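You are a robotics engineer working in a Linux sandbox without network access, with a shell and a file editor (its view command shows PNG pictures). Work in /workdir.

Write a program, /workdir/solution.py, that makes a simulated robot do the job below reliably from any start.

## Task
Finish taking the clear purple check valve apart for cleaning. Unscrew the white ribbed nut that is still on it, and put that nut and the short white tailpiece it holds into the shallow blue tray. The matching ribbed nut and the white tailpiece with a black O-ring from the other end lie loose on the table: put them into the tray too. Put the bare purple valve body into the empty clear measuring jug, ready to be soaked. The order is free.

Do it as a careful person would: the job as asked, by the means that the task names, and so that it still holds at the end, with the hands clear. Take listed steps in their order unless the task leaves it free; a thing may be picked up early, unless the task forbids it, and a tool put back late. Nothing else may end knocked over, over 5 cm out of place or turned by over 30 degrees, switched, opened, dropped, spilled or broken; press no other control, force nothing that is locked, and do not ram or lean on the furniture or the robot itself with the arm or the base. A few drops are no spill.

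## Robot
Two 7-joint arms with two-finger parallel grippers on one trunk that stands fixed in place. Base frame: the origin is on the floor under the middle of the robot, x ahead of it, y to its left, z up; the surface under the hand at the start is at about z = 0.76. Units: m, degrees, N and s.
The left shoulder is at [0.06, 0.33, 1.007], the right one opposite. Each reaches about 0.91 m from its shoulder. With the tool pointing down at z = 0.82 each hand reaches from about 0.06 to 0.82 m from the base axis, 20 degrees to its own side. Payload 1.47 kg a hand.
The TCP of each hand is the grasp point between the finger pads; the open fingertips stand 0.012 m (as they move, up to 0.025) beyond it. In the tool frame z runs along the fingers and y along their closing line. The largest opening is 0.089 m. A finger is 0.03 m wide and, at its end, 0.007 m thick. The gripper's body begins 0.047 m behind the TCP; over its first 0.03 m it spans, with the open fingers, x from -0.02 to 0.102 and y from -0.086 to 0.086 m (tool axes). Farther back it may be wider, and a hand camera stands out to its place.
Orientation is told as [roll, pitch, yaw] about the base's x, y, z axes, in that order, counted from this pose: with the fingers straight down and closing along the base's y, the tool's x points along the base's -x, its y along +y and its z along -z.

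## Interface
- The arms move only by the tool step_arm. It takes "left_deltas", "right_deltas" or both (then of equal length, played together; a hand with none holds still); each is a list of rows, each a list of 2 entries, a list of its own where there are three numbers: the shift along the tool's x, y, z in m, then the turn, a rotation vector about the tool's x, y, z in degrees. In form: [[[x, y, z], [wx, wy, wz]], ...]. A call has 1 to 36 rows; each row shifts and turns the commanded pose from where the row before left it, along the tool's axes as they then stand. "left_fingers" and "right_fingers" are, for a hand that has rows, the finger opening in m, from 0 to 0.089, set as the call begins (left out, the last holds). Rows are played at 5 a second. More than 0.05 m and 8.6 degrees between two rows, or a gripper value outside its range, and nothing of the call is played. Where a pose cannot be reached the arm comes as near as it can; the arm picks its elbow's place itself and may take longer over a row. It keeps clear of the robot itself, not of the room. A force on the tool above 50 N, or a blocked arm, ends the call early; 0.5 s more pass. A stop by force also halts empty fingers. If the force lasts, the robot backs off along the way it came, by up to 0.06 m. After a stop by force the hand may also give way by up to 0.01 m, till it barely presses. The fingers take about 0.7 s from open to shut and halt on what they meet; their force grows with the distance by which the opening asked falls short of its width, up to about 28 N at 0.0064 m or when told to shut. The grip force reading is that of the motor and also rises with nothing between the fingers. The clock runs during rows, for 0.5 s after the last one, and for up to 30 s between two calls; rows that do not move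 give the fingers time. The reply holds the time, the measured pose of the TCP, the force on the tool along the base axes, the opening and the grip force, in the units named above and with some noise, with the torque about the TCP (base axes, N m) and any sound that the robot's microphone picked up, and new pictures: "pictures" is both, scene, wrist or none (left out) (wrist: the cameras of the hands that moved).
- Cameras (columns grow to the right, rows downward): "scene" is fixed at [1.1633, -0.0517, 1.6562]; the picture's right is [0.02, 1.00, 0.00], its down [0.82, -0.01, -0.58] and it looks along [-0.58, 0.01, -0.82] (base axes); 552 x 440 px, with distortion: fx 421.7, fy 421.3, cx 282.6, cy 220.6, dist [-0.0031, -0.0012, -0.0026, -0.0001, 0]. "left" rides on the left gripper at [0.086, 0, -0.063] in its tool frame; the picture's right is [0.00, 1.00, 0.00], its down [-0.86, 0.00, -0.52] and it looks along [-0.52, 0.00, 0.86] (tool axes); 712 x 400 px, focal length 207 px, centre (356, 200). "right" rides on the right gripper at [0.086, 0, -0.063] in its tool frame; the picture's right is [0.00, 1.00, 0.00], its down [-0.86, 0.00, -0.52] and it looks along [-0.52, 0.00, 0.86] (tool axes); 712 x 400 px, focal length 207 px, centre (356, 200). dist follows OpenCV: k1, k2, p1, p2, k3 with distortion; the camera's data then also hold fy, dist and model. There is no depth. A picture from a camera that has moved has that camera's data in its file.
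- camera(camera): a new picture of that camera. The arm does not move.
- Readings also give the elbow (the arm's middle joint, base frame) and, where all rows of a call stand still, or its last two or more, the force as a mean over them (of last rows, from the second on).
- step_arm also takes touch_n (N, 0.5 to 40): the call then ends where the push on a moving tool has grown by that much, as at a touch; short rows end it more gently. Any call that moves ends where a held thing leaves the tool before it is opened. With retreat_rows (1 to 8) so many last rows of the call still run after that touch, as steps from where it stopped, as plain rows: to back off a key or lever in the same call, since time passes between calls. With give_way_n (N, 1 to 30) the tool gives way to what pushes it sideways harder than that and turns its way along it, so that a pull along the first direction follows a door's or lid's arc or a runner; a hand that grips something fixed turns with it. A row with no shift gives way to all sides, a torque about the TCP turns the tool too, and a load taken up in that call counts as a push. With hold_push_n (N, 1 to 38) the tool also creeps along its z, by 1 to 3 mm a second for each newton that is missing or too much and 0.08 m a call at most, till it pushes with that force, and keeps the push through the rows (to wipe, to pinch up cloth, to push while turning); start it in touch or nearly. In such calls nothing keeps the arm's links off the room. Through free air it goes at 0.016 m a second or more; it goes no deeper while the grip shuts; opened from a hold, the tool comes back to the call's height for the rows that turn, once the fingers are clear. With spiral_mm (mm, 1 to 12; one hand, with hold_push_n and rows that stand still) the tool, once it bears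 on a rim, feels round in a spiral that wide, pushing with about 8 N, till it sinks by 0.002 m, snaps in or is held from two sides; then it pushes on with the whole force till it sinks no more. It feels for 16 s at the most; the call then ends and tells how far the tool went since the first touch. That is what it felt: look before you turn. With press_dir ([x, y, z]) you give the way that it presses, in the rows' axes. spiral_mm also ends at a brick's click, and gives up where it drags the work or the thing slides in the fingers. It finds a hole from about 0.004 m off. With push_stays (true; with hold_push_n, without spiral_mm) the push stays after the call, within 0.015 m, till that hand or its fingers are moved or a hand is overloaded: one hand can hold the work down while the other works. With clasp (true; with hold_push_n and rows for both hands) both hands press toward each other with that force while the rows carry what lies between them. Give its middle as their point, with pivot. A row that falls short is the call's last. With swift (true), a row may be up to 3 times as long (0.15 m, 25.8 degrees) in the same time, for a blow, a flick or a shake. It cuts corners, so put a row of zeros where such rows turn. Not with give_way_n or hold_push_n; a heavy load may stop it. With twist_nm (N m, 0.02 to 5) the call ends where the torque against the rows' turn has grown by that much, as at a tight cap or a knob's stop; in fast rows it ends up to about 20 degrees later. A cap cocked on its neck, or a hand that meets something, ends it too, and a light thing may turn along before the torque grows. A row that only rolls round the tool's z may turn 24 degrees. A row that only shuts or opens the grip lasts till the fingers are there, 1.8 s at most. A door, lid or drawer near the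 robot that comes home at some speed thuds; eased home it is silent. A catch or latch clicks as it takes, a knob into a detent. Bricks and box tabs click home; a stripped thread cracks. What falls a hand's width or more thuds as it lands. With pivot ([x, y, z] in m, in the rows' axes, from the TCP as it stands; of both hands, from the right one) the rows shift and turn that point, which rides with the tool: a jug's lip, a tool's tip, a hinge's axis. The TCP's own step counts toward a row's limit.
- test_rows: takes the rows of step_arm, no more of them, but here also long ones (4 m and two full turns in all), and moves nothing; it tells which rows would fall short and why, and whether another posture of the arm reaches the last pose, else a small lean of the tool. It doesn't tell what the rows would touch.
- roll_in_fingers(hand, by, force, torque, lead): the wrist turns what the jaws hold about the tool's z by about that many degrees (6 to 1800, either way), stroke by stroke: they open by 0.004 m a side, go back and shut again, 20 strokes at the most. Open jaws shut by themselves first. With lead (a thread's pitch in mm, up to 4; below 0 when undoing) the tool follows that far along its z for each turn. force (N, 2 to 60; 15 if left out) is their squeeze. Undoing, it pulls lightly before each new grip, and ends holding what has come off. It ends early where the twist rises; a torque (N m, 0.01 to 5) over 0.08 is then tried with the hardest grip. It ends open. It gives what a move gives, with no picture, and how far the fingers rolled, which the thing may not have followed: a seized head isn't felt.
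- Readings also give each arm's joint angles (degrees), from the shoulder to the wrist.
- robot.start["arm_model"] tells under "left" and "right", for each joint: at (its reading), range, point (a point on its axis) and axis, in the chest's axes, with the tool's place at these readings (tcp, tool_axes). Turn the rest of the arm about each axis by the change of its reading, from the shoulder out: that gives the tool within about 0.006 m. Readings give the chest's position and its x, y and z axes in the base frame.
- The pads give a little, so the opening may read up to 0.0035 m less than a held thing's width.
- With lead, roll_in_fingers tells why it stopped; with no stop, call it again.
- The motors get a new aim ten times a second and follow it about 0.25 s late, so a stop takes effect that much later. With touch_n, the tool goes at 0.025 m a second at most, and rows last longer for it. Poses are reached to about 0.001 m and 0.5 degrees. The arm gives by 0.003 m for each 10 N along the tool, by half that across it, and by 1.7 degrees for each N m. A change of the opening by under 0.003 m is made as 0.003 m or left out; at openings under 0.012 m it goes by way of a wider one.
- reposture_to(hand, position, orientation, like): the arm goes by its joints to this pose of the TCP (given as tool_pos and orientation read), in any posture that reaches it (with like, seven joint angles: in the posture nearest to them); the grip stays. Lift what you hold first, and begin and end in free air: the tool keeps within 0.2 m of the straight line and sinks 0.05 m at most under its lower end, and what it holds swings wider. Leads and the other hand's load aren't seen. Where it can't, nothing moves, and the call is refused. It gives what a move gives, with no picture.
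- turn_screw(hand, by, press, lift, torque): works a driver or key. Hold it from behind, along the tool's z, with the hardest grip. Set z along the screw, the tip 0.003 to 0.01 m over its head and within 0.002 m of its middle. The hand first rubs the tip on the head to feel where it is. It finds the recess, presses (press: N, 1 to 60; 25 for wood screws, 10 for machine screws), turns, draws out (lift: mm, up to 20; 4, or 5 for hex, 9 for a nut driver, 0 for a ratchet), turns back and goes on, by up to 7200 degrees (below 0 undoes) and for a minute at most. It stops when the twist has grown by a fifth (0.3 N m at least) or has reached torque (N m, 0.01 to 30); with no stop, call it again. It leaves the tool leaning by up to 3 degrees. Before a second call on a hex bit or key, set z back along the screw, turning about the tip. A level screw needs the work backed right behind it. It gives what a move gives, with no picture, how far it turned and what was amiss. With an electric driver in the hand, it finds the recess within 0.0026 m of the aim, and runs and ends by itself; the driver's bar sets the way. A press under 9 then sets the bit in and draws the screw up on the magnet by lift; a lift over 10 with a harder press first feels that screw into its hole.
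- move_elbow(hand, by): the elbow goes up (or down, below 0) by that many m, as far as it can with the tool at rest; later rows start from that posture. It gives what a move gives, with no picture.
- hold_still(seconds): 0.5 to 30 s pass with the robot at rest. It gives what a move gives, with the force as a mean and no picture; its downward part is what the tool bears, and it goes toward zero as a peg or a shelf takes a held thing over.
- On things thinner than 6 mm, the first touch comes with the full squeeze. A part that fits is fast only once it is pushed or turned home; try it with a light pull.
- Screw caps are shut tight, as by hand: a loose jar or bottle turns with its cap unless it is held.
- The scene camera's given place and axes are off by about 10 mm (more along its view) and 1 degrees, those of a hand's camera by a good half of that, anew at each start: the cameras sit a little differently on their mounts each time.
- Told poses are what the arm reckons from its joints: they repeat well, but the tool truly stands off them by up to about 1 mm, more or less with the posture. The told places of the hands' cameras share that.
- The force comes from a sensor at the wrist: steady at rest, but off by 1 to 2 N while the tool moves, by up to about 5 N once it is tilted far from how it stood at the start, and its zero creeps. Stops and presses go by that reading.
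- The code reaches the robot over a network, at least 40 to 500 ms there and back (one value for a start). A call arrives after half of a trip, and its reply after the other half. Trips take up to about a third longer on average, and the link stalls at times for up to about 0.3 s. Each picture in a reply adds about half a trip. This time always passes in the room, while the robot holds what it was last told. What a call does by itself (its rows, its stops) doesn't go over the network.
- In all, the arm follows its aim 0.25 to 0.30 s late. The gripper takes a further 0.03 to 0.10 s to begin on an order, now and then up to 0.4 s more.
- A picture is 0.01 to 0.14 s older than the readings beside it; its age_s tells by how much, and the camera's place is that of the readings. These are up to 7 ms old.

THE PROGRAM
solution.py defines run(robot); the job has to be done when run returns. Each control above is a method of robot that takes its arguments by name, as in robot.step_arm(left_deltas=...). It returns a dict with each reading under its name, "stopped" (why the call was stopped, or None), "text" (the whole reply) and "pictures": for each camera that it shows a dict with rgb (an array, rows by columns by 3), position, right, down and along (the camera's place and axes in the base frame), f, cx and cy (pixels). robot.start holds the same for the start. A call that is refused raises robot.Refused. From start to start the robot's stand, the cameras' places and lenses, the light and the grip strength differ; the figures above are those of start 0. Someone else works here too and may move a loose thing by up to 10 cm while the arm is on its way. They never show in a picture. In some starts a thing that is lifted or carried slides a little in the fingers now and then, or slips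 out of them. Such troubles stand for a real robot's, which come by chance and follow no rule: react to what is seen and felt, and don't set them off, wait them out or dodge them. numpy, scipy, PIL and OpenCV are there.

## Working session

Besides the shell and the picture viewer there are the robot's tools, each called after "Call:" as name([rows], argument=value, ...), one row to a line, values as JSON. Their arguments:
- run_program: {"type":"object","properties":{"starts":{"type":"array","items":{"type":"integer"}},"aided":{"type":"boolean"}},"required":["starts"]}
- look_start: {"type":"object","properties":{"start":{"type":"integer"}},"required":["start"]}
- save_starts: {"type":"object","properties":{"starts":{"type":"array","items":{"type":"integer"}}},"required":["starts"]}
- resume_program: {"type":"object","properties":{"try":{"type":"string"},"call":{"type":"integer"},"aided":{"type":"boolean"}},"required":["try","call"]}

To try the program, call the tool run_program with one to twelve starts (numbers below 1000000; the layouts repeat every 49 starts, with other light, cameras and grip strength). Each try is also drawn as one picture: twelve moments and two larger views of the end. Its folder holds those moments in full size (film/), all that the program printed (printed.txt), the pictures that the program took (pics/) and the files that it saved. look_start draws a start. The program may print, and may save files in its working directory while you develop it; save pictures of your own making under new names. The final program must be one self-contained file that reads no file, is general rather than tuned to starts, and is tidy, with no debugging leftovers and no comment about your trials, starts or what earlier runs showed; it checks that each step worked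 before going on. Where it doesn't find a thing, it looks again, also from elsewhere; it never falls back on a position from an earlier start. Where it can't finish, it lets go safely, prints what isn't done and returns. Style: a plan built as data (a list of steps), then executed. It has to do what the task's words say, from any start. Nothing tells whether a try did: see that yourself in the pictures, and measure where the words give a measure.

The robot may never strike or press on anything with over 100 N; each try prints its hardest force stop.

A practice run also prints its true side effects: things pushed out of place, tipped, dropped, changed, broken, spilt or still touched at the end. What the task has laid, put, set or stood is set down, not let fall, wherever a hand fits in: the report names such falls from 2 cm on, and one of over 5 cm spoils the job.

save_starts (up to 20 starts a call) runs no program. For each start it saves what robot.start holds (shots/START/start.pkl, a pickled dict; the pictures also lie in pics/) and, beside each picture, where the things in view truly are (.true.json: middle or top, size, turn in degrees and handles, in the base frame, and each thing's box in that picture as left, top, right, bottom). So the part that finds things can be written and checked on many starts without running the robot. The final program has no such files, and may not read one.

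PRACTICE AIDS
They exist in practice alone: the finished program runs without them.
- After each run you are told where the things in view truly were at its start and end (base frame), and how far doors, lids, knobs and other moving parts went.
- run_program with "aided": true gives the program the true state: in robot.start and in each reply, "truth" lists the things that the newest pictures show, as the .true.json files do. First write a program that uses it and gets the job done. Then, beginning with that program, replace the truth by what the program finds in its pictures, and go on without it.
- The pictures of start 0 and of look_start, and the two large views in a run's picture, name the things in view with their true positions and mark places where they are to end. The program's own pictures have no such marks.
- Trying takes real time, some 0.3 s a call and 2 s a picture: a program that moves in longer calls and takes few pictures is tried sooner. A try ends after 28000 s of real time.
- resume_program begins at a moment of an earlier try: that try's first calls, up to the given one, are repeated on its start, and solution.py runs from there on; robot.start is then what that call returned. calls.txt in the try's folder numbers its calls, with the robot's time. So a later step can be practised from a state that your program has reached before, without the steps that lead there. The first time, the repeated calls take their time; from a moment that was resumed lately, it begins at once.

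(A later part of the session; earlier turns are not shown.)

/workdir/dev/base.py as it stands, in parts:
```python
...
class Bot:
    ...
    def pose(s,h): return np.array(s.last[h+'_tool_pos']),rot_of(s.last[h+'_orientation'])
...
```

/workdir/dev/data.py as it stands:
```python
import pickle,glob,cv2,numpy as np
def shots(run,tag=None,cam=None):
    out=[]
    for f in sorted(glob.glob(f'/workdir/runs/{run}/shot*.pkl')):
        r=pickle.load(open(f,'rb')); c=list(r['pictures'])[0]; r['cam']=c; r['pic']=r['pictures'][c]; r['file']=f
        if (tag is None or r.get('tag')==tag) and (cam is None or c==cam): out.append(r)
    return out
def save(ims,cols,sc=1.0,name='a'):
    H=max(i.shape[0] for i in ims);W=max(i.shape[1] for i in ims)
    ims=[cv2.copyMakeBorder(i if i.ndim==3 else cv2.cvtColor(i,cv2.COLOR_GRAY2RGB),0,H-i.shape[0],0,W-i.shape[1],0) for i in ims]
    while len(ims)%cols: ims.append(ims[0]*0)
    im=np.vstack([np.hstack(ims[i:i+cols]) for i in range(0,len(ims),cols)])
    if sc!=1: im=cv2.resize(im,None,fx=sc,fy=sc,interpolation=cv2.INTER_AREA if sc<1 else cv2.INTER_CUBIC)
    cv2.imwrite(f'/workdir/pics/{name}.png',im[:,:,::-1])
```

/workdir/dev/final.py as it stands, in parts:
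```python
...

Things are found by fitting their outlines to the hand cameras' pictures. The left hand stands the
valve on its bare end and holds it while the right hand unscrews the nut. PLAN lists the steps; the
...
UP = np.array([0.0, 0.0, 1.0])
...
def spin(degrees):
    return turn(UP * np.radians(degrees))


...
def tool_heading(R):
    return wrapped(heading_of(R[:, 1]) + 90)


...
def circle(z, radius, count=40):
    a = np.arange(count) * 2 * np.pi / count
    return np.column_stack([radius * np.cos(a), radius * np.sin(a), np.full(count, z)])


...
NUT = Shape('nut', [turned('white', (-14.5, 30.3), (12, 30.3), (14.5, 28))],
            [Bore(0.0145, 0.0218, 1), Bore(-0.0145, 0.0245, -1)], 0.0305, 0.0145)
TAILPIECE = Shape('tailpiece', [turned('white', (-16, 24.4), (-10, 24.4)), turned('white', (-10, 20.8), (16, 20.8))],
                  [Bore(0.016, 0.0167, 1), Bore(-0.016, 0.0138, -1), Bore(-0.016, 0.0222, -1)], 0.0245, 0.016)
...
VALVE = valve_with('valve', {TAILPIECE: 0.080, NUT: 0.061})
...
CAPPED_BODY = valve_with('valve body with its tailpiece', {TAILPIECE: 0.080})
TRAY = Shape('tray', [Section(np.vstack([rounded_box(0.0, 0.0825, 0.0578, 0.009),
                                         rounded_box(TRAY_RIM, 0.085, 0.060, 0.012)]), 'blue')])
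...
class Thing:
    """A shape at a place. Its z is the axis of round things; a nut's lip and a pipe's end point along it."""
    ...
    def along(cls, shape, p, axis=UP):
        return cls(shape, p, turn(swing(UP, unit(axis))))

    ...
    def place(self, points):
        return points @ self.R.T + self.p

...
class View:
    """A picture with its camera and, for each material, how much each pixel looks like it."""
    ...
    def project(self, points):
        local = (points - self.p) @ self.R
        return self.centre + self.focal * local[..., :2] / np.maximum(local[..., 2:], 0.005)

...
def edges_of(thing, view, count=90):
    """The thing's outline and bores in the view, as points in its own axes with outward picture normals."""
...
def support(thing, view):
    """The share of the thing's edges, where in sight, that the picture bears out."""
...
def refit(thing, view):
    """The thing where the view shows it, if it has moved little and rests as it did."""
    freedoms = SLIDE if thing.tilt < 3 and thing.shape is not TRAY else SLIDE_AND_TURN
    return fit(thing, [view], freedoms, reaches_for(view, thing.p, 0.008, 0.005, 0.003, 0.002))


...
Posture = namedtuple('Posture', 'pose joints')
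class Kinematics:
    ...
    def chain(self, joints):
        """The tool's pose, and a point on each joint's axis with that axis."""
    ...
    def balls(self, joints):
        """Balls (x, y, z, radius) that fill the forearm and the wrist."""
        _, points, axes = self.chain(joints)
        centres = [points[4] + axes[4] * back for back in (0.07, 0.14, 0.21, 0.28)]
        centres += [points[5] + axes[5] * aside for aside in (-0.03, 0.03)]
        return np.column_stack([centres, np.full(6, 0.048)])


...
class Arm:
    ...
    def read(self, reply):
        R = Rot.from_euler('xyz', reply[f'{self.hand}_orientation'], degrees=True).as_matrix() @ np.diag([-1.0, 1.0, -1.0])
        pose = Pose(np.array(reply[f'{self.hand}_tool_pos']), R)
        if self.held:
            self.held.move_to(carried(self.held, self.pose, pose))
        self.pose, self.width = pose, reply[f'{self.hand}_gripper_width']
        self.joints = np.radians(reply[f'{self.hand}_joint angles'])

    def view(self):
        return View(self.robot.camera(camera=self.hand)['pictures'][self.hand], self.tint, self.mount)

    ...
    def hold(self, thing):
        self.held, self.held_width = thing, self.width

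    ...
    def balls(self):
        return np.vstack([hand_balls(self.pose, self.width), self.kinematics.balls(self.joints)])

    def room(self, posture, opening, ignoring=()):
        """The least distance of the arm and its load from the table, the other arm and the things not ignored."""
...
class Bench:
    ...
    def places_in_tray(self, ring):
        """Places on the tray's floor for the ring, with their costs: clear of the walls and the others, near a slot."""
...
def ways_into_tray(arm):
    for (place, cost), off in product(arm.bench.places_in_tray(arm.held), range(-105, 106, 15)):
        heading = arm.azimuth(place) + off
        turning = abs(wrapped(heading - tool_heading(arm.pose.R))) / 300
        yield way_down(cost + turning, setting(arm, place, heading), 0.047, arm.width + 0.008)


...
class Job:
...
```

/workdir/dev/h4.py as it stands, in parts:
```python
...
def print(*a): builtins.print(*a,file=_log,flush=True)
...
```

```bash
cd /workdir/runs/012_start0 && grep -n "STEP" log.txt; sed -n '8,24p' log.txt | cut -c1-170; awk '/STEP the valve stands/{f=1} f{print; n++} n>112{exit}' log.txt | cut -c1-170
```

```text
1:STEP the tray, the jug, the valve and its loose parts are found t=0 cpu=0
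10:STEP the left camera is calibrated t=0 cpu=2
26:STEP the right camera is calibrated t=20.2 cpu=2
42:STEP every nut that is off the valve lies in the tray t=39.1 cpu=3
76:STEP every tailpiece that is off the valve lies in the tray t=64.6 cpu=5
111:STEP the valve stands on its bare end t=90.0 cpu=6
144:STEP the valve is held while its nut is on it t=119.8 cpu=7
155:STEP the nut is unscrewed and laid in the tray t=126.6 cpu=7
216:STEP every nut that is off the valve lies in the tray t=227.3 cpu=10
247:STEP every nut that is off the valve lies in the tray t=255.0 cpu=11
273:STEP every nut that is off the valve lies in the tray t=280.4 cpu=13
299:STEP every nut that is off the valve lies in the tray t=304.9 cpu=14
325:STEP every nut that is off the valve lies in the tray t=327.9 cpu=15
351:STEP every nut that is off the valve lies in the tray t=352.5 cpu=16
377:STEP every nut that is off the valve lies in the tray t=377.3 cpu=17
403:STEP every nut that is off the valve lies in the tray t=402.0 cpu=18
429:STEP every nut that is off the valve lies in the tray t=426.7 cpu=20
455:STEP the tailpiece is lifted off and laid in the tray t=451.4 cpu=21
493:STEP the bare body is in the jug t=475.6 cpu=22
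537:STEP a last look at the tray is taken t=514.1 cpu=23
        nut [0.477 -0.044 0.774] tilt 0 s=0.80 ERR [7.3 6.5 0.5] (0)
        signs []
STEP the left camera is calibrated t=0 cpu=2
   #2 t5.6 r n16 [0.2996 -0.4006 1.1001] h60 t0 F [0.0 -0.1 0.2] T [0.01 -0.01 0.01] w 0.0888 [22 -49 -22 130 -16 96 -54]  
   take its parking place cost 0.00 room 328.0
   #3 t12.1 l n28 [0.5997 -0.1376 0.9260] h39 t15 F [0.1 0.6 -1.1] T [-0.07 -0.04 -0.02] w 0.0888 [50 64 -16 28 -1 87 82]  
   take a viewpoint cost 0.20 room 134.0
   #4 pic 2 left
   #5 t14.5 l n7 [0.5455 -0.1310 0.9189] h-11 t35 F [2.1 0.9 -0.9] T [-0.11 0.18 -0.09] w 0.0888 [67 27 -23 103 -24 25 57]  
   take a viewpoint cost 0.00 room 121.5
   #6 pic 3 left
   #7 t18.0 l n9 [0.5865 -0.1025 0.8316] h-76 t31 F [1.8 -0.7 1.2] T [0.17 0.26 -0.12] w 0.0888 [7 43 34 98 -2 22 -46]  
   take a viewpoint cost 0.00 room 35.0
   #8 pic 4 left
   #9 t20.2 l n6 [0.5948 -0.1449 0.9265] h-121 t15 F [0.7 0.2 0.4] T [-0.01 0.09 -0.02] w 0.0888 [30 68 34 23 -16 90 -79]  
   take a viewpoint cost 0.20 room 132.6
   #10 pic 5 left
STEP the valve stands on its bare end t=90.0 cpu=6
   #52 t93.4 r n11 [0.3007 -0.3990 1.1006] h60 t0 F [0.1 0.1 0.6] T [-0.02 0.02 0.01] w 0.0888 [-8 -44 -5 131 -4 93 -71]  
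   take its parking place cost 0.00 room 328.0
   #53 t97.5 l n13 [0.6596 0.0918 0.9642] h-59 t31 F [2.5 -0.3 0.8] T [0.08 0.36 -0.15] w 0.0888 [-8 21 29 102 17 36 -54]  
   take a viewpoint cost 0.00 room 128.9
   #54 pic 18 left
   see_all 
        tray [0.589 -0.151 0.760] tilt 0 s=0.87 ERR [0.5 -0.6 0.0] (0)
        jug [0.908 0.007 0.760] tilt 0 s=0.77 ERR [7.5 6.9 0.0] (0)
        valve [0.673 0.050 0.791] tilt 90 s=0.85 ERR [-0.8 -0.2 0.0] (90)
        nut [0.568 -0.126 0.781] tilt 0 s=1.00 ERR [0.4 -0.2 3.4] (0)
        tailpiece [0.561 -0.205 0.780] tilt 0 s=0.99 ERR [0.0 -1.2 -0.4] (0)
        signs ['[0.79 -0.16]']
   #55 t101.5 l n8 [0.6759 0.0564 0.8595] h-114 t0 F [0.3 0.0 -0.1] T [-0.01 0.05 0.00] w 0.0888 [11 49 22 65 -18 69 -82]  
   take the valve cost 0.50 room 23.0
   #56 pic 19 left
      refit valve [0.673 0.049 0.791] tilt 90 s=0.73 ERR [-1.1 -1.2 0.0] (90) by [-0.3 -1.0 0.0]
   #57 t105.0 l n13 [0.6762 0.0566 0.7937] h-114 t0 F [0.1 -0.1 -0.3] T [0.01 0.02 0.00] w 0.0888 [11 54 21 67 -19 62 -81]  
   #58 t106.8 l n1 [0.6763 0.0570 0.7942] h-114 t0 F [0.2 -0.1 -0.2] T [-0.01 0.02 0.01] w 0.0604 [11 54 21 67 -19 62 -81]  
   #59 t108.5 l n5 [0.6755 0.0568 0.8441] h-114 t0 F [0.1 0.2 -2.6] T [0.04 -0.01 0.00] w 0.0604 [11 51 22 65 -18 68 -82]  
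   #60 t111.8 l n12 [0.4997 0.0633 0.8549] h-90 t90 F [4.3 -1.3 2.5] T [0.71 0.04 -0.64] w 0.0604 [-61 78 70 128 38 33 -136]  
   take a free place cost 0.00 room 5.0
      moved clear check valve [0.674, 0.05, 0.791] -> [0.501, 0.059, 0.862] 0
      moved outlet tailpiece [0.641, -0.023, 0.791] -> [0.501, 0.06, 0.942] 180
      moved outlet union nut [0.649, -0.006, 0.791] -> [0.501, 0.06, 0.923] 0
   #61 pic 20 left
   see_load valve [0.500 0.060 0.863] tilt 2 s=0.62 ERR [-1.0 0.8 0.7] (0) sup 0.62
   #62 t113.1 l n1 [0.4994 0.0636 0.8553] h-89 t88 F [3.8 -1.5 2.1] T [0.67 0.05 -0.58] w 0.0604 [-61 76 70 128 38 32 -136]  
   take a free place cost 0.00 room 5.0
   #63 t114.5 l n4 [0.4996 0.0637 0.8358] h-90 t88 F [4.5 -1.4 2.2] T [0.67 0.06 -0.65] w 0.0604 [-60 78 68 127 37 32 -137]  
   #64 t117.2 l n14 [0.4996 0.0629 0.8170] h-89 t88 F [4.9 -1.9 4.4] T [0.61 0.04 -0.64] w 0.0604 [-59 80 66 126 36 32 -138] STOP 
   #65 t118.5 l n1 [0.5000 0.0639 0.8171] h-89 t88 F [4.4 -1.4 4.5] T [0.65 0.06 -0.64] w 0.0888 [-59 80 66 126 36 33 -138]  
   #66 t119.8 l n3 [0.4991 0.1183 0.8189] h-89 t88 F [4.4 -1.6 4.5] T [0.65 0.06 -0.66] w 0.0888 [-66 76 64 126 33 40 -136]  
STEP the valve is held while its nut is on it t=119.8 cpu=7
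   #67 t120.6 l n1 [0.4996 0.1184 0.8165] h-89 t90 F [4.3 -1.6 4.7] T [0.69 0.04 -0.63] w 0.0888 [-66 78 63 125 33 41 -137]  
   take the valve cost 0.00 room 16.7
      moved clear check valve [0.501, 0.059, 0.862] -> [0.501, 0.061, 0.823] 0
      moved outlet tailpiece [0.501, 0.06, 0.942] -> [0.501, 0.061, 0.903] 180
      moved outlet union nut [0.501, 0.06, 0.923] -> [0.501, 0.061, 0.885] 0
   #68 pic 21 left
      refit valve [0.501 0.063 0.825] tilt 0 s=0.50 ERR [-0.5 2.2 1.7] (0) by [0.6 4.1 0.0]
   #69 t121.7 l n1 [0.5005 0.1229 0.8167] h-90 t90 F [4.3 -1.7 4.8] T [0.69 0.04 -0.65] w 0.0888 [-66 78 63 124 32 43 -136]  
   #70 t124.8 l n12 [0.5010 0.0669 0.8165] h-90 t90 F [4.4 -1.5 4.6] T [0.67 0.03 -0.65] w 0.0888 [-59 82 65 124 35 35 -138]  
   #71 t126.6 l n1 [0.5009 0.0674 0.8166] h-90 t90 F [4.8 -1.4 4.8] T [0.72 0.07 -0.69] w 0.0604 [-60 82 65 124 35 35 -138]  
STEP the nut is unscrewed and laid in the tray t=126.6 cpu=7
   #72 t130.7 r n13 [0.5002 0.0625 0.9872] h72 t0 F [-0.3 -0.2 0.4] T [0.02 -0.04 0.01] w 0.08 [18 26 31 83 -14 75 -22]  
   take the nut on the valve cost 0.00 room 54.5
   #73 pic 22 right
   #74 t137.0 r n23 [0.4997 0.0639 0.9834] h-108 t0 F [0.0 -0.3 0.4] T [0.05 0.00 0.01] w 0.08 [39 23 4 84 -1 73 151]  
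   take the nut on the valve cost 0.00 room 54.5
   #75 pic 23 right
   #76 t138.5 r n3 [0.5023 0.0591 0.9367] h-108 t0 F [-0.2 0.1 0.6] T [-0.01 -0.02 0.02] w 0.08 [36 24 6 90 -2 66 151]  
   #77 t140.9 r n9 [0.5012 0.0594 0.8923] h-108 t0 F [0.0 0.2 0.3] T [-0.03 0.01 0.02] w 0.08 [37 27 6 93 -3 60 152]  
   reach_for_nut valve [0.502 0.059 0.823] tilt 0 s=0.57 ERR [-0.2 -1.0 -1.1] (0) | nut [0.502 0.059 0.884] tilt 0 s=0.00 ERR [-0.3 -0.6 -1.1] (0)
   #78 t142.8 r n1 [0.5013 0.0594 0.8930] h-108 t0 F [-1.6 -0.9 3.7] T [-0.01 -0.06 -0.03] w 0.0632 [37 27 5 94 -3 60 152]  
   #79 t144.6 r n6 [0.5016 0.0586 0.8927] h-80 t0 F [1.1 0.6 0.5] T [-0.04 -0.05 -0.86] w 0.062 [33 27 10 94 -5 60 124]  
   #80 t148.1 r n14 [0.5013 0.0609 0.8951] h-168 t0 F [1.1 5.4 -1.8] T [-0.01 -0.01 -0.01] w 0.0628 [-2 40 57 92 -36 68 -129]  
   #81 t149.5 r n7 [0.5008 0.0597 0.8954] h-168 t0 F [0.2 1.0 -0.7] T [-0.19 -0.14 0.06] w 0.0628 [-2 40 57 92 -36 68 -129] STOP 
   #82 t150.5 r n1 [0.5010 0.0588 0.8955] h-168 t0 F [-0.1 0.1 0.5] T [-0.01 -0.03 0.00] w 0.0748 [-1 40 57 92 -36 68 -129]  
   #83 t154.0 r n14 [0.5012 0.0584 0.8962] h-108 t0 F [0.3 -0.4 0.5] T [0.06 0.04 -0.01] w 0.0748 [38 26 4 94 -2 60 151]  
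   #84 t155.8 r n1 [0.5009 0.0594 0.8965] h-108 t0 F [-1.7 0.7 3.0] T [0.06 -0.03 0.00] w 0.0628 [38 26 4 94 -2 60 151]  
   #85 t157.7 r n6 [0.5010 0.0594 0.8967] h-78 t0 F [-1.7 -0.4 3.7] T [0.02 -0.08 -0.05] w 0.0628 [34 26 9 94 -5 60 123]  
   #86 t161.2 r n14 [0.5009 0.0596 0.8993] h-168 t0 F [-2.6 3.5 0.6] T [-0.22 -0.11 -0.02] w 0.0628 [-1 39 56 92 -34 68 -130]  
   #87 t162.7 r n7 [0.5008 0.0593 0.9000] h-168 t0 F [-1.1 1.2 -0.4] T [-0.31 -0.12 0.06] w 0.0628 [-1 39 56 92 -34 68 -130] STOP 
   #88 t163.8 r n1 [0.5018 0.0594 0.9001] h-168 t0 F [-0.3 0.1 0.6] T [-0.01 -0.06 0.01] w 0.0748 [-1 39 56 91 -34 68 -130]  
   #89 t167.2 r n14 [0.5013 0.0589 0.8979] h-108 t0 F [-0.2 0.1 0.3] T [-0.03 -0.05 0.00] w 0.0748 [38 26 4 93 -2 60 151]  
   #90 t169.0 r n1 [0.5008 0.0594 0.8979] h-108 t0 F [-0.3 -0.1 0.7] T [-0.01 -0.02 0.00] w 0.0628 [38 26 4 93 -2 60 151]  
   #91 t170.9 r n6 [0.5010 0.0597 0.8980] h-78 t0 F [-0.3 -0.2 0.9] T [-0.02 -0.02 -0.04] w 0.0628 [34 26 9 94 -5 60 122]  
   #92 t174.3 r n14 [0.5010 0.0596 0.9003] h-168 t0 F [-1.2 -0.3 -0.1] T [-0.15 -0.26 -0.01] w 0.0628 [-1 39 55 92 -34 68 -130]  
   #93 t175.8 r n7 [0.5009 0.0592 0.9015] h-168 t0 F [-0.2 1.3 -1.6] T [-0.37 -0.05 0.06] w 0.0628 [-1 38 55 92 -34 68 -130] STOP 
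   #94 t176.9 r n1 [0.5014 0.0592 0.9019] h-168 t0 F [-0.3 -0.1 0.0] T [0.00 -0.06 0.01] w 0.0744 [-0 38 55 92 -34 68 -130]  
   #95 t180.4 r n14 [0.5008 0.0598 0.9009] h-108 t0 F [-0.2 0.5 0.7] T [-0.07 -0.04 0.01] w 0.0744 [38 26 4 93 -2 61 151]  
   #96 t182.0 r n1 [0.5011 0.0597 0.9007] h-108 t0 F [-0.3 0.5 0.7] T [-0.04 -0.06 -0.05] w 0.0628 [38 26 4 93 -2 61 151]  
   #97 t183.8 r n6 [0.5009 0.0596 0.9010] h-78 t0 F [-0.6 0.7 1.3] T [0.09 -0.07 -0.04] w 0.0628 [34 26 9 93 -5 61 122]  
   #98 t187.3 r n14 [0.5011 0.0591 0.9033] h-168 t0 F [-0.4 -1.9 1.1] T [0.34 -0.06 -0.05] w 0.0628 [-0 38 55 91 -33 68 -130]  
   #99 t188.9 r n7 [0.5013 0.0588 0.9050] h-168 t0 F [0.2 0.7 -1.0] T [-0.36 -0.15 0.07] w 0.0628 [-0 38 55 91 -33 68 -130] STOP 
   #100 t190.4 r n1 [0.5013 0.0591 0.9053] h-168 t0 F [-0.4 0.1 0.4] T [-0.01 -0.06 0.01] w 0.0744 [-0 38 55 91 -33 68 -130]  
   #101 t193.9 r n14 [0.5012 0.0601 0.9022] h-108 t0 F [-0.7 0.1 0.5] T [-0.03 -0.11 0.02] w 0.0744 [38 26 4 93 -2 61 151]  
   #102 t195.5 r n1 [0.5015 0.0597 0.9024] h-108 t0 F [-0.8 0.0 1.0] T [-0.01 -0.07 0.01] w 0.0628 [38 26 4 93 -2 62 151]  
   #103 t197.5 r n6 [0.5010 0.0598 0.9026] h-78 t0 F [-0.6 0.0 0.8] T [0.00 -0.05 -0.06] w 0.0628 [35 26 8 93 -5 61 122]  
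   #104 t200.9 r n14 [0.5017 0.0594 0.9055] h-168 t0 F [-0.5 -0.8 0.2] T [-0.01 -0.09 0.01] w 0.0628 [0 37 54 92 -32 68 -131]  
   #105 t203.0 r n7 [0.5016 0.0595 0.9151] h-168 t0 F [-0.1 -0.1 0.4] T [0.00 -0.02 0.01] w 0.0628 [0 37 54 91 -31 69 -131]  
   #106 t203.9 r n1 [0.5016 0.0596 0.9151] h-168 t0 F [-0.2 0.2 0.3] T [-0.04 -0.05 0.01] w 0.0628 [0 37 54 91 -31 69 -131]  
   #107 t205.5 r n5 [0.5011 0.0593 0.9636] h-168 t0 F [-0.5 0.1 -0.1] T [-0.03 -0.08 0.01] w 0.0628 [-0 35 57 86 -30 75 -132]  
TROUBLE Trouble('the right arm has no clear way to a place in the tray')
   #108 t207.1 r n2 [0.5020 0.0592 0.9839] h-168 t0 F [-0.5 0.2 0.2] T [-0.04 -0.08 0.00] w 0.0628 [0 34 57 83 -29 78 -133]  
   #109 t208.8 r n2 [0.4379 0.0683 0.9831] h-168 t0 F [-0.2 -0.1 -0.1] T [0.00 -0.04 0.02] w 0.0628 [-3 26 62 94 -24 74 -129]  
   #110 t211.7 r n11 [0.3603 0.0803 0.8224] h112 t0 F [-0.9 -0.3 0.1] T [0.04 -0.14 0.01] w 0.0628 [14 25 43 118 -24 46 -41]  
   take a free place cost 2.83 room 5.0
      moved clear check valve [0.502, 0.06, 0.824] -> [0.501, 0.059, 0.828] 0
      moved outlet tailpiece [0.502, 0.06, 0.903] -> [0.501, 0.059, 0.907] 180
      moved outlet union nut [0.502, 0.06, 0.885] -> [0.36, 0.081, 0.818] 1
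   #111 pic 24 right
   see_load nut [0.360 0.082 0.818] tilt 1 s=0.58 ERR [-0.3 0.9 0.2] (1) sup 0.58
   #112 t214.5 r n4 [0.3615 0.0798 0.8195] h142 t1 F [-0.5 0.2 0.1] T [-0.04 -0.07 0.00] w 0.0628 [8 27 48 118 -27 46 -70]  
   take a free place cost 3.83 room 5.0
   #113 t216.2 r n5 [0.3611 0.0778 0.7981] h142 t1 F [-0.4 0.0 0.3] T [-0.01 -0.07 0.01] w 0.0628 [10 30 46 118 -30 44 -68]  
   #114 t218.7 r n14 [0.3620 0.0783 0.7811] h142 t1 F [-0.1 0.5 1.3] T [-0.06 -0.05 0.01] w 0.0628 [11 32 44 118 -32 42 -66] STOP 
   #115 t220.2 r n1 [0.3622 0.0793 0.7811] h142 t1 F [-0.4 0.2 0.6] T [-0.04 -0.07 0.00] w 0.0888 [11 32 44 118 -32 42 -67]  
   #116 t221.4 r n3 [0.3610 0.0788 0.8359] h142 t1 F [-0.4 0.2 0.7] T [-0.05 -0.08 0.01] w 0.0888 [7 26 49 117 -25 49 -71]  
   #117 t222.3 r n1 [0.3612 0.0788 0.8359] h142 t1 F [-0.3 0.2 0.6] T [-0.04 -0.06 0.02] w 0.0888 [7 26 49 117 -25 49 -71]  
   #118 t223.6 r n3 [0.3613 0.0786 0.8911] h142 t1 F [-0.3 0.0 0.4] T [-0.02 -0.05 0.00] w 0.0888 [4 20 54 114 -18 56 -75]  
   #119 t225.0 l n4 [0.5001 0.0634 0.8169] h-90 t90 F [4.2 -1.2 4.6] T [0.71 0.01 -0.63] w 0.0604 [-59 82 65 124 35 34 -138] STOP 
   #120 t226.1 l n1 [0.5000 0.0634 0.8168] h-90 t90 F [4.1 -1.3 4.7] T [0.68 0.04 -0.60] w 0.0744 [-59 82 65 125 35 34 -138]  
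   #121 t227.3 l n3 [0.4995 0.1188 0.8169] h-90 t90 F [4.3 -1.4 4.6] T [0.66 0.03 -0.64] w 0.0744 [-66 79 63 125 32 42 -136]  
STEP every nut that is off the valve lies in the tray t=227.3 cpu=10
   #122 t229.0 l n4 [0.4100 0.2445 0.8166] h-90 t90 F [4.2 -1.5 4.3] T [0.62 0.03 -0.63] w 0.0884 [-88 67 57 135 24 58 -138]  
   #123 t232.0 l n12 [0.3009 0.4013 1.0998] h-60 t0 F [0.4 0.2 -0.2] T [-0.03 0.04 0.02] w 0.0884 [-146 53 153 130 -21 99 -47]  
   take its parking place cost 0.00 room 157.6
   #124 t234.4 r n8 [0.3597 0.0381 0.8794] h88 t31 F [-1.1 -0.5 0.4] T [0.03 -0.14 -0.06] w 0.0888 [-15 -2 62 141 56 27 -89]  
   take a viewpoint cost 0.00 room 54.2
      moved clear check valve [0.501, 0.059, 0.828] -> [0.501, 0.058, 0.823] 0
      moved outlet tailpiece [0.501, 0.059, 0.907] -> [0.5, 0.058, 0.903] 180
```

```bash
cd /workdir/dev && cat > vis.py <<'E'
exec(open('/workdir/dev/final.py').read())
from data import *
np.set_printoptions(precision=3,suppress=True,linewidth=200)
def truth(r): return {t['name']:t for t in r['truth']}
def shot(run,n):
    f=glob.glob(f'/workdir/runs/{run}/shot{n:02d}_*.pkl')[0]; r=pickle.load(open(f,'rb')); c=list(r['pictures'])[0]
    return View(r['pictures'][c],r['tint'],r['mount']),r
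def draw(view,things,sc=2,crop=True,pad=25):
    im=cv2.resize(view.rgb,None,fx=sc,fy=sc,interpolation=cv2.INTER_CUBIC); allp=[]
    for t in things:
        for e in edges_of(t,view):
            P=view.project(t.place(e.points)); allp.append(P)
            for p in P: cv2.circle(im,tuple(((p*sc-0.5)*16).astype(int).tolist()),16,(0,255,0) if e.kind!='bore' else (255,0,0),-1,shift=4)
    if crop and allp:
        P=np.vstack(allp); a=np.maximum((P.min(0)-pad)*sc,0).astype(int); b=np.maximum((P.max(0)+pad)*sc,a+10).astype(int); im=im[a[1]:b[1],a[0]:b[0]]
    return im
class _R: pass
def fake(start=0):
    r=_R(); r.start=pickle.load(open(f'/workdir/shots/{start}/start.pkl','rb')); r.Refused=KeyError; return Job(r)
def put(arm,q,w):
    arm.joints=np.radians(q); arm.pose=arm.kinematics.chain(arm.joints)[0]; arm.width=w
E
cat > t12.py <<'E'
from vis import *
job=fake(); b=job.bench
for q in ([-4,42,1,119,86,89,-162],[-59,82,65,124,35,35,-138],[-64,76,62,124,35,43,-139],[-74,71,57,120,29,59,-135],[-71,88,66,126,16,38,-125],[-69,84,65,126,23,39,-130],[-88,67,57,135,24,58,-138]):
    P,pts,ax=job.left.kinematics.chain(np.radians(q)); print(q,'tcp',P.p,'elbow',pts[3],'wrist',pts[5],ax[5],'min',job.left.kinematics.balls(np.radians(q))[:,2].min())
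put(job.left,[-59,82,65,124,35,35,-138],0.0604); put(job.right,[0,35,57,86,-30,75,-132],0.0628)
b.tray=Thing(TRAY,[0.589,-0.151,0.76],spin(-90)); b.valve=Thing.along(CAPPED_BODY,[0.501,0.059,0.824])
arm=job.right
n=Thing.along(NUT,arm.pose.p-UP*0.008)
b.rings=[Thing.along(NUT,[0.568,-0.126,0.781]),Thing.along(TAILPIECE,[0.561,-0.205,0.780],-UP),n]; arm.hold(n)
print(list(b.places_in_tray(n)))
for w in ways_into_tray(arm): print(round(w.cost,1),w.stops[-1].p,round(tool_heading(w.stops[-1].R)),round(arm.room(Posture(w.stops[-1],None),w.opening)*1000,1),round(arm.room(Posture(w.stops[0],None),w.opening)*1000,1))
v,r=shot('012_start0',21); t=Thing.along(VALVE,truth(r)['clear check valve']['centre']); f=refit(t,v); print(support(t,v),f.score)
save([draw(v,[t],2),draw(v,[f],2)],2)
E
python3 t12.py
```

```text
[-4, 42, 1, 119, 86, 89, -162] tcp [0.503 0.107 0.812] elbow [0.295 0.345 1.19 ] wrist [0.479 0.352 0.891] [-0.945  0.013 -0.326] min 0.8812653099336732
[-59, 82, 65, 124, 35, 35, -138] tcp [0.502 0.065 0.815] elbow [0.252 0.557 1.026] wrist [0.451 0.312 0.871] [-0.745 -0.003 -0.667] min 0.8511846631895532
[-64, 76, 62, 124, 35, 43, -139] tcp [0.503 0.12  0.815] elbow [0.229 0.57  1.054] wrist [0.451 0.366 0.874] [-0.742  0.003 -0.671] min 0.8540386155767449
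[-74, 71, 57, 120, 29, 59, -135] tcp [0.497 0.232 0.814] elbow [0.182 0.593 1.075] wrist [0.441 0.478 0.869] [-0.709 -0.006 -0.705] min 0.8476506432161404
[-71, 88, 66, 126, 16, 38, -125] tcp [0.501 0.123 0.817] elbow [0.201 0.592 0.996] wrist [0.436 0.369 0.86 ] [-0.573 -0.008 -0.82 ] min 0.8353868265724458
[-69, 84, 65, 126, 23, 39, -130] tcp [0.499 0.12  0.818] elbow [0.21  0.587 1.016] wrist [0.439 0.367 0.866] [-0.642 -0.007 -0.766] min 0.8425520767475123
[-88, 67, 57, 135, 24, 58, -138] tcp [0.412 0.245 0.815] elbow [0.114 0.609 1.095] wrist [0.359 0.491 0.873] [-0.739 -0.    -0.674] min 0.8529009896880013
[(array([ 0.611, -0.174,  0.764]), np.float64(-0.3812072944310081)), (array([ 0.611, -0.174,  0.764]), np.float64(5.69637014169024))]
-0.1 [ 0.611 -0.174  0.791] -89 -5.9 15.7
-0.1 [ 0.611 -0.174  0.791] -74 -6.2 15.7
-0.0 [ 0.611 -0.174  0.791] -59 -6.3 15.6
0.0 [ 0.611 -0.174  0.791] -44 -6.3 15.6
0.1 [ 0.611 -0.174  0.791] -29 -6.3 15.6
0.1 [ 0.611 -0.174  0.791] -14 1.7 15.6
0.2 [ 0.611 -0.174  0.791] 1 -1.6 15.7
0.2 [ 0.611 -0.174  0.791] 16 -8.5 15.7
0.2 [ 0.611 -0.174  0.791] 31 -9.4 15.6
0.1 [ 0.611 -0.174  0.791] 46 -8.0 15.6
0.1 [ 0.611 -0.174  0.791] 61 -9.8 15.6
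0.0 [ 0.611 -0.174  0.791] 76 -5.3 15.6
-0.0 [ 0.611 -0.174  0.791] 91 -5.8 15.7
-0.1 [ 0.611 -0.174  0.791] 106 -6.2 15.7
-0.1 [ 0.611 -0.174  0.791] 121 -6.2 15.6
6.0 [ 0.611 -0.174  0.791] -89 -5.9 15.7
6.0 [ 0.611 -0.174  0.791] -74 -6.2 15.7
6.1 [ 0.611 -0.174  0.791] -59 -6.3 15.6
6.1 [ 0.611 -0.174  0.791] -44 -6.3 15.6
6.2 [ 0.611 -0.174  0.791] -29 -6.3 15.6
6.2 [ 0.611 -0.174  0.791] -14 1.7 15.6
6.3 [ 0.611 -0.174  0.791] 1 -1.6 15.7
6.3 [ 0.611 -0.174  0.791] 16 -8.5 15.7
6.2 [ 0.611 -0.174  0.791] 31 -9.4 15.6
6.2 [ 0.611 -0.174  0.791] 46 -8.0 15.6
6.1 [ 0.611 -0.174  0.791] 61 -9.8 15.6
6.1 [ 0.611 -0.174  0.791] 76 -5.3 15.6
6.0 [ 0.611 -0.174  0.791] 91 -5.8 15.7
6.0 [ 0.611 -0.174  0.791] 106 -6.2 15.7
5.9 [ 0.611 -0.174  0.791] 121 -6.2 15.6
0.5626586631492332 0.5941964126214748
```

View /workdir/pics/a.png

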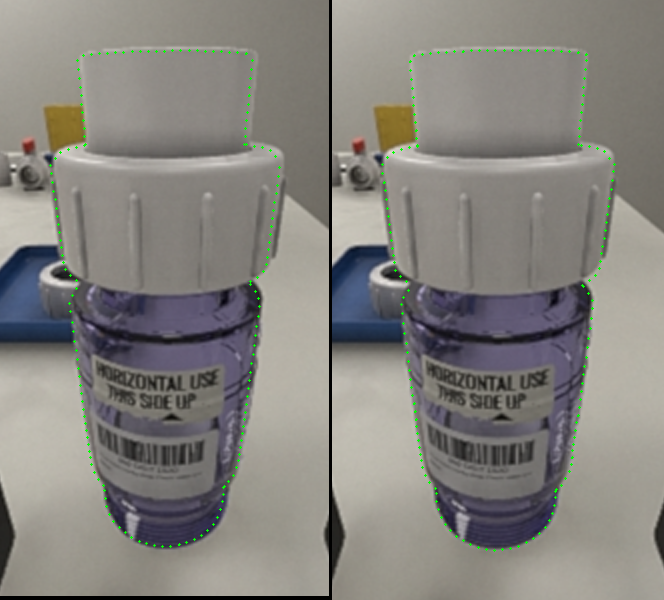

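```bash
cd /workdir/dev; cat build.sh; wc -l p*.py footer.py; cat p1_basics.py p2_shapes.py
```

```text
#!/bin/bash
cd /workdir/dev
python3 - "$@" <<'P'
import re,sys
s=''.join(open(f'{n}.py').read() for n in ('p1_basics','p2_shapes','p3_vision','p4_find','p5_arms','p6_job'))
s=re.sub(r'\n{4,}','\n\n\n',s)
open('final.py','w').write(s)
for extra in sys.argv[1:]: s+=open(extra+'.py').read()
open('../solution.py','w').write(s)
P
python3 -c "import ast;ast.parse(open('/workdir/solution.py').read())" && wc -l final.py
  102 p1_basics.py
  136 p2_shapes.py
  235 p3_vision.py
  120 p4_find.py
  258 p5_arms.py
  612 p6_job.py
   71 footer.py
 1534 total
"""Take the check valve apart: both nuts and both tailpieces into the tray, the body into the jug.

Things are found by fitting their outlines to the hand cameras' pictures. The left hand stands the
valve on its bare end and holds it while the right hand unscrews the nut. PLAN lists the steps; the
first one that is not done is always the next, so whatever slips or is moved is taken up again.
"""
from collections import Counter, namedtuple
from contextlib import contextmanager, suppress
from functools import partial
from itertools import product

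import cv2
import numpy as np
from scipy import ndimage
from scipy.spatial.distance import cdist
from scipy.spatial.transform import Rotation as Rot

UP = np.array([0.0, 0.0, 1.0])
FLAT = np.array([1.0, 1.0, 0.0])
TABLE_Z = 0.76

Pose = namedtuple('Pose', 'p R')


class Trouble(Exception):
    """A step did not go as it should."""


# ---------------------------------------------------------------- geometry

def unit(v):
    return np.asarray(v, float) / max(np.linalg.norm(v), 1e-12)


def level(degrees):
    """The level unit vector with this heading."""
    return np.array([np.cos(np.radians(degrees)), np.sin(np.radians(degrees)), 0.0])


def heading_of(v):
    return float(np.degrees(np.arctan2(v[1], v[0])))


def wrapped(degrees):
    return (degrees + 180) % 360 - 180


def turn(rotvec):
    return cv2.Rodrigues(np.asarray(rotvec, float))[0]


def rotvec_of(R):
    return Rot.from_matrix(R).as_rotvec()


def spin(degrees):
    return turn(UP * np.radians(degrees))


def swing(a, b):
    """The smallest rotation vector that takes direction a to direction b."""
    normal = np.cross(a, b)
    if np.linalg.norm(normal) < 1e-9:
        return np.zeros(3) if a @ b > 0 else np.pi * unit(np.cross(a, [1.0, 0.1, 0.0]))
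    return unit(normal) * np.arctan2(np.linalg.norm(normal), a @ b)


def angle_between(a, b):
    return float(np.degrees(np.arccos(np.clip(unit(a) @ unit(b), -1, 1))))


def apart(a, b):
    """The level distance of two points."""
    return float(np.hypot(a[0] - b[0], a[1] - b[1]))


def at_height(p, z):
    return np.array([p[0], p[1], z])


def level_grid(centre, reach, cell):
    steps = np.arange(-reach, reach, cell)
    return centre + np.stack([*np.meshgrid(steps, steps), np.zeros((len(steps), len(steps)))], -1)


def tool_axes(heading, tilt=0.0):
    """Tool axes with the camera's side toward heading, the fingers tilted that way from straight down."""
    z = level(heading) * np.sin(np.radians(tilt)) - UP * np.cos(np.radians(tilt))
    x = level(heading) * np.cos(np.radians(tilt)) + UP * np.sin(np.radians(tilt))
    return np.column_stack([x, np.cross(z, x), z])


def tool_heading(R):
    return wrapped(heading_of(R[:, 1]) + 90)


def moved(pose, shift):
    return Pose(pose.p + shift, pose.R)


def ramp(x, low, high):
    return np.clip((x - low) / (high - low), 0.0, 1.0)


# ---------------------------------------------------------------- shapes

Section = namedtuple('Section', 'points material')
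Bore = namedtuple('Bore', 'z radius facing')


class Shape:
    """Convex sections and the dark round openings in the end faces.

    radius and half_length tell how it rests; seats tells which rings it bears, and where along its axis.
    """

    def __init__(self, name, sections, bores=(), radius=0.0, half_length=0.0, seats=()):
        self.name, self.sections, self.bores = name, sections, bores
        self.radius, self.half_length, self.seats = radius, half_length, dict(seats)
        self.points = np.vstack([section.points for section in sections])
        self.cylinders = np.array([(s.points[:, 2].min(), s.points[:, 2].max(), s.points[:, 0].max()) for s in sections])


def circle(z, radius, count=40):
    a = np.arange(count) * 2 * np.pi / count
    return np.column_stack([radius * np.cos(a), radius * np.sin(a), np.full(count, z)])


def rounded_box(z, half_x, half_y, corner):
    a = np.radians(np.concatenate([np.linspace(0, 90, 6) + 90 * k for k in range(4)]))
    sx, sy = np.repeat([1, -1, -1, 1], 6), np.repeat([1, 1, -1, -1], 6)
    return np.column_stack([sx * (half_x - corner) + corner * np.cos(a),
                            sy * (half_y - corner) + corner * np.sin(a), np.full(24, z)])


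def turned(material, *profile):
    """A convex solid of revolution about z, from (z, radius) pairs in millimetres."""
    return Section(np.vstack([circle(z / 1000, r / 1000) for z, r in profile]), material)


def valve_with(name, seats):
    """The valve's body bearing these rings."""
    rings = [Section(section.points + UP * z, section.material) for ring, z in seats.items() for section in ring.sections]
    pipe_end = Bore(seats[TAILPIECE] + TAILPIECE.half_length, TAILPIECE.bores[0].radius, 1)
    return Shape(name, BODY.sections + rings, [pipe_end], BODY.radius, BODY.half_length, seats)


THREAD_PITCH, THREAD_WIDTH = 0.003, 0.0515
TRAY_FLOOR, TRAY_RIM, TRAY_INSIDE = 0.004, 0.020, np.array([0.0815, 0.0565])
JUG_FLOOR, JUG_RIM, JUG_RADII = 0.003, 0.145, (0.046, 0.057)

NUT = Shape('nut', [turned('white', (-14.5, 30.3), (12, 30.3), (14.5, 28))],
            [Bore(0.0145, 0.0218, 1), Bore(-0.0145, 0.0245, -1)], 0.0305, 0.0145)
TAILPIECE = Shape('tailpiece', [turned('white', (-16, 24.4), (-10, 24.4)), turned('white', (-10, 20.8), (16, 20.8))],
                  [Bore(0.016, 0.0167, 1), Bore(-0.016, 0.0138, -1), Bore(-0.016, 0.0222, -1)], 0.0245, 0.016)
BODY = Shape('valve body', [turned('purple', (-35, 28.5), (-33, 30), (33, 30), (35, 28.5)),
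                            turned('purple', (-45, 21), (45, 21)),
                            turned('purple', (45, 25.7), (61, 25.7), (63.5, 24.5)),
                            turned('purple', (-45, 25.7), (-61, 25.7), (-63.5, 24.5))], [], 0.0305, 0.0635)
VALVE = valve_with('valve', {TAILPIECE: 0.080, NUT: 0.061})
LOOSENED_VALVE = valve_with('valve with its nut loose', {TAILPIECE: 0.080, NUT: 0.073})
CAPPED_BODY = valve_with('valve body with its tailpiece', {TAILPIECE: 0.080})
TRAY = Shape('tray', [Section(np.vstack([rounded_box(0.0, 0.0825, 0.0578, 0.009),
                                         rounded_box(TRAY_RIM, 0.085, 0.060, 0.012)]), 'blue')])
JUG = Shape('jug', [turned('clear', (0, 47), (145, 58))])
JUG_WITH_SPOUT = Shape('jug', [turned('clear', (0, 80), (145, 80))])
SIGN = Shape('sign', [turned('red', (0, 45), (95, 45))])


class Thing:
    """A shape at a place. Its z is the axis of round things; a nut's lip and a pipe's end point along it."""

    def __init__(self, shape, p, R, score=0.0):
        self.shape, self.p, self.R, self.score = shape, np.array(p, float), R, score

    @classmethod
    def along(cls, shape, p, axis=UP):
        return cls(shape, p, turn(swing(UP, unit(axis))))

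    @property
    def axis(self):
        return self.R[:, 2]

    @property
    def top_end(self):
        """The axis, toward the end that is, or is to be, uppermost."""
        return self.axis if self.shape.seats or self.axis[2] >= 0 else -self.axis

    @property
    def tilt(self):
        return angle_between(self.top_end, UP)

    @property
    def upright(self):
        return self.tilt < 45

    def place(self, points):
        return points @ self.R.T + self.p

    def points(self):
        return self.place(self.shape.points)

    def bottom(self):
        return self.points()[:, 2].min()

    def seated(self, shape):
        """The ring of this shape that the thing bears."""
        return Thing(shape, self.p + self.axis * self.shape.seats[shape], self.R)

    def move_to(self, other):
        self.p, self.R, self.score = other.p, other.R, other.score

    def shifted(self, step):
        """The thing moved by step[:3] and turned about its own origin by step[3:], in base axes."""
        return Thing(self.shape, self.p + step[:3], turn(step[3:]) @ self.R, self.score)

    def distance(self, points):
        """How far the points are from a vessel's wall, or from the cylinders round a solid's sections."""
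        local = (points - self.p) @ self.R
        if self.shape is TRAY:
            across = np.abs((np.abs(local[..., :2]) - TRAY_INSIDE - 0.002).max(-1, keepdims=True)) - 0.002
            along = local[..., 2:] - TRAY_RIM
        elif self.shape is JUG:
            radius = np.interp(local[..., 2:], (0, JUG_RIM), JUG_RADII)
            across = np.abs(np.linalg.norm(local[..., :2], axis=-1, keepdims=True) - radius) - 0.001
            along = local[..., 2:] - JUG_RIM
        else:
            low, high, radius = self.shape.cylinders.T
            across = np.linalg.norm(local[..., :2], axis=-1, keepdims=True) - radius
            along = np.maximum(low - local[..., 2:], local[..., 2:] - high)
        outside = np.hypot(np.maximum(across, 0), np.maximum(along, 0))
        return (outside + np.minimum(np.maximum(across, along), 0)).min(-1)


def carried(thing, start, end):
    """The thing after it has gone along with something that moved from one pose to another."""
    rotation = end.R @ start.R.T
    return Thing(thing.shape, end.p + rotation @ (thing.p - start.p), rotation @ thing.R, thing.score)
```

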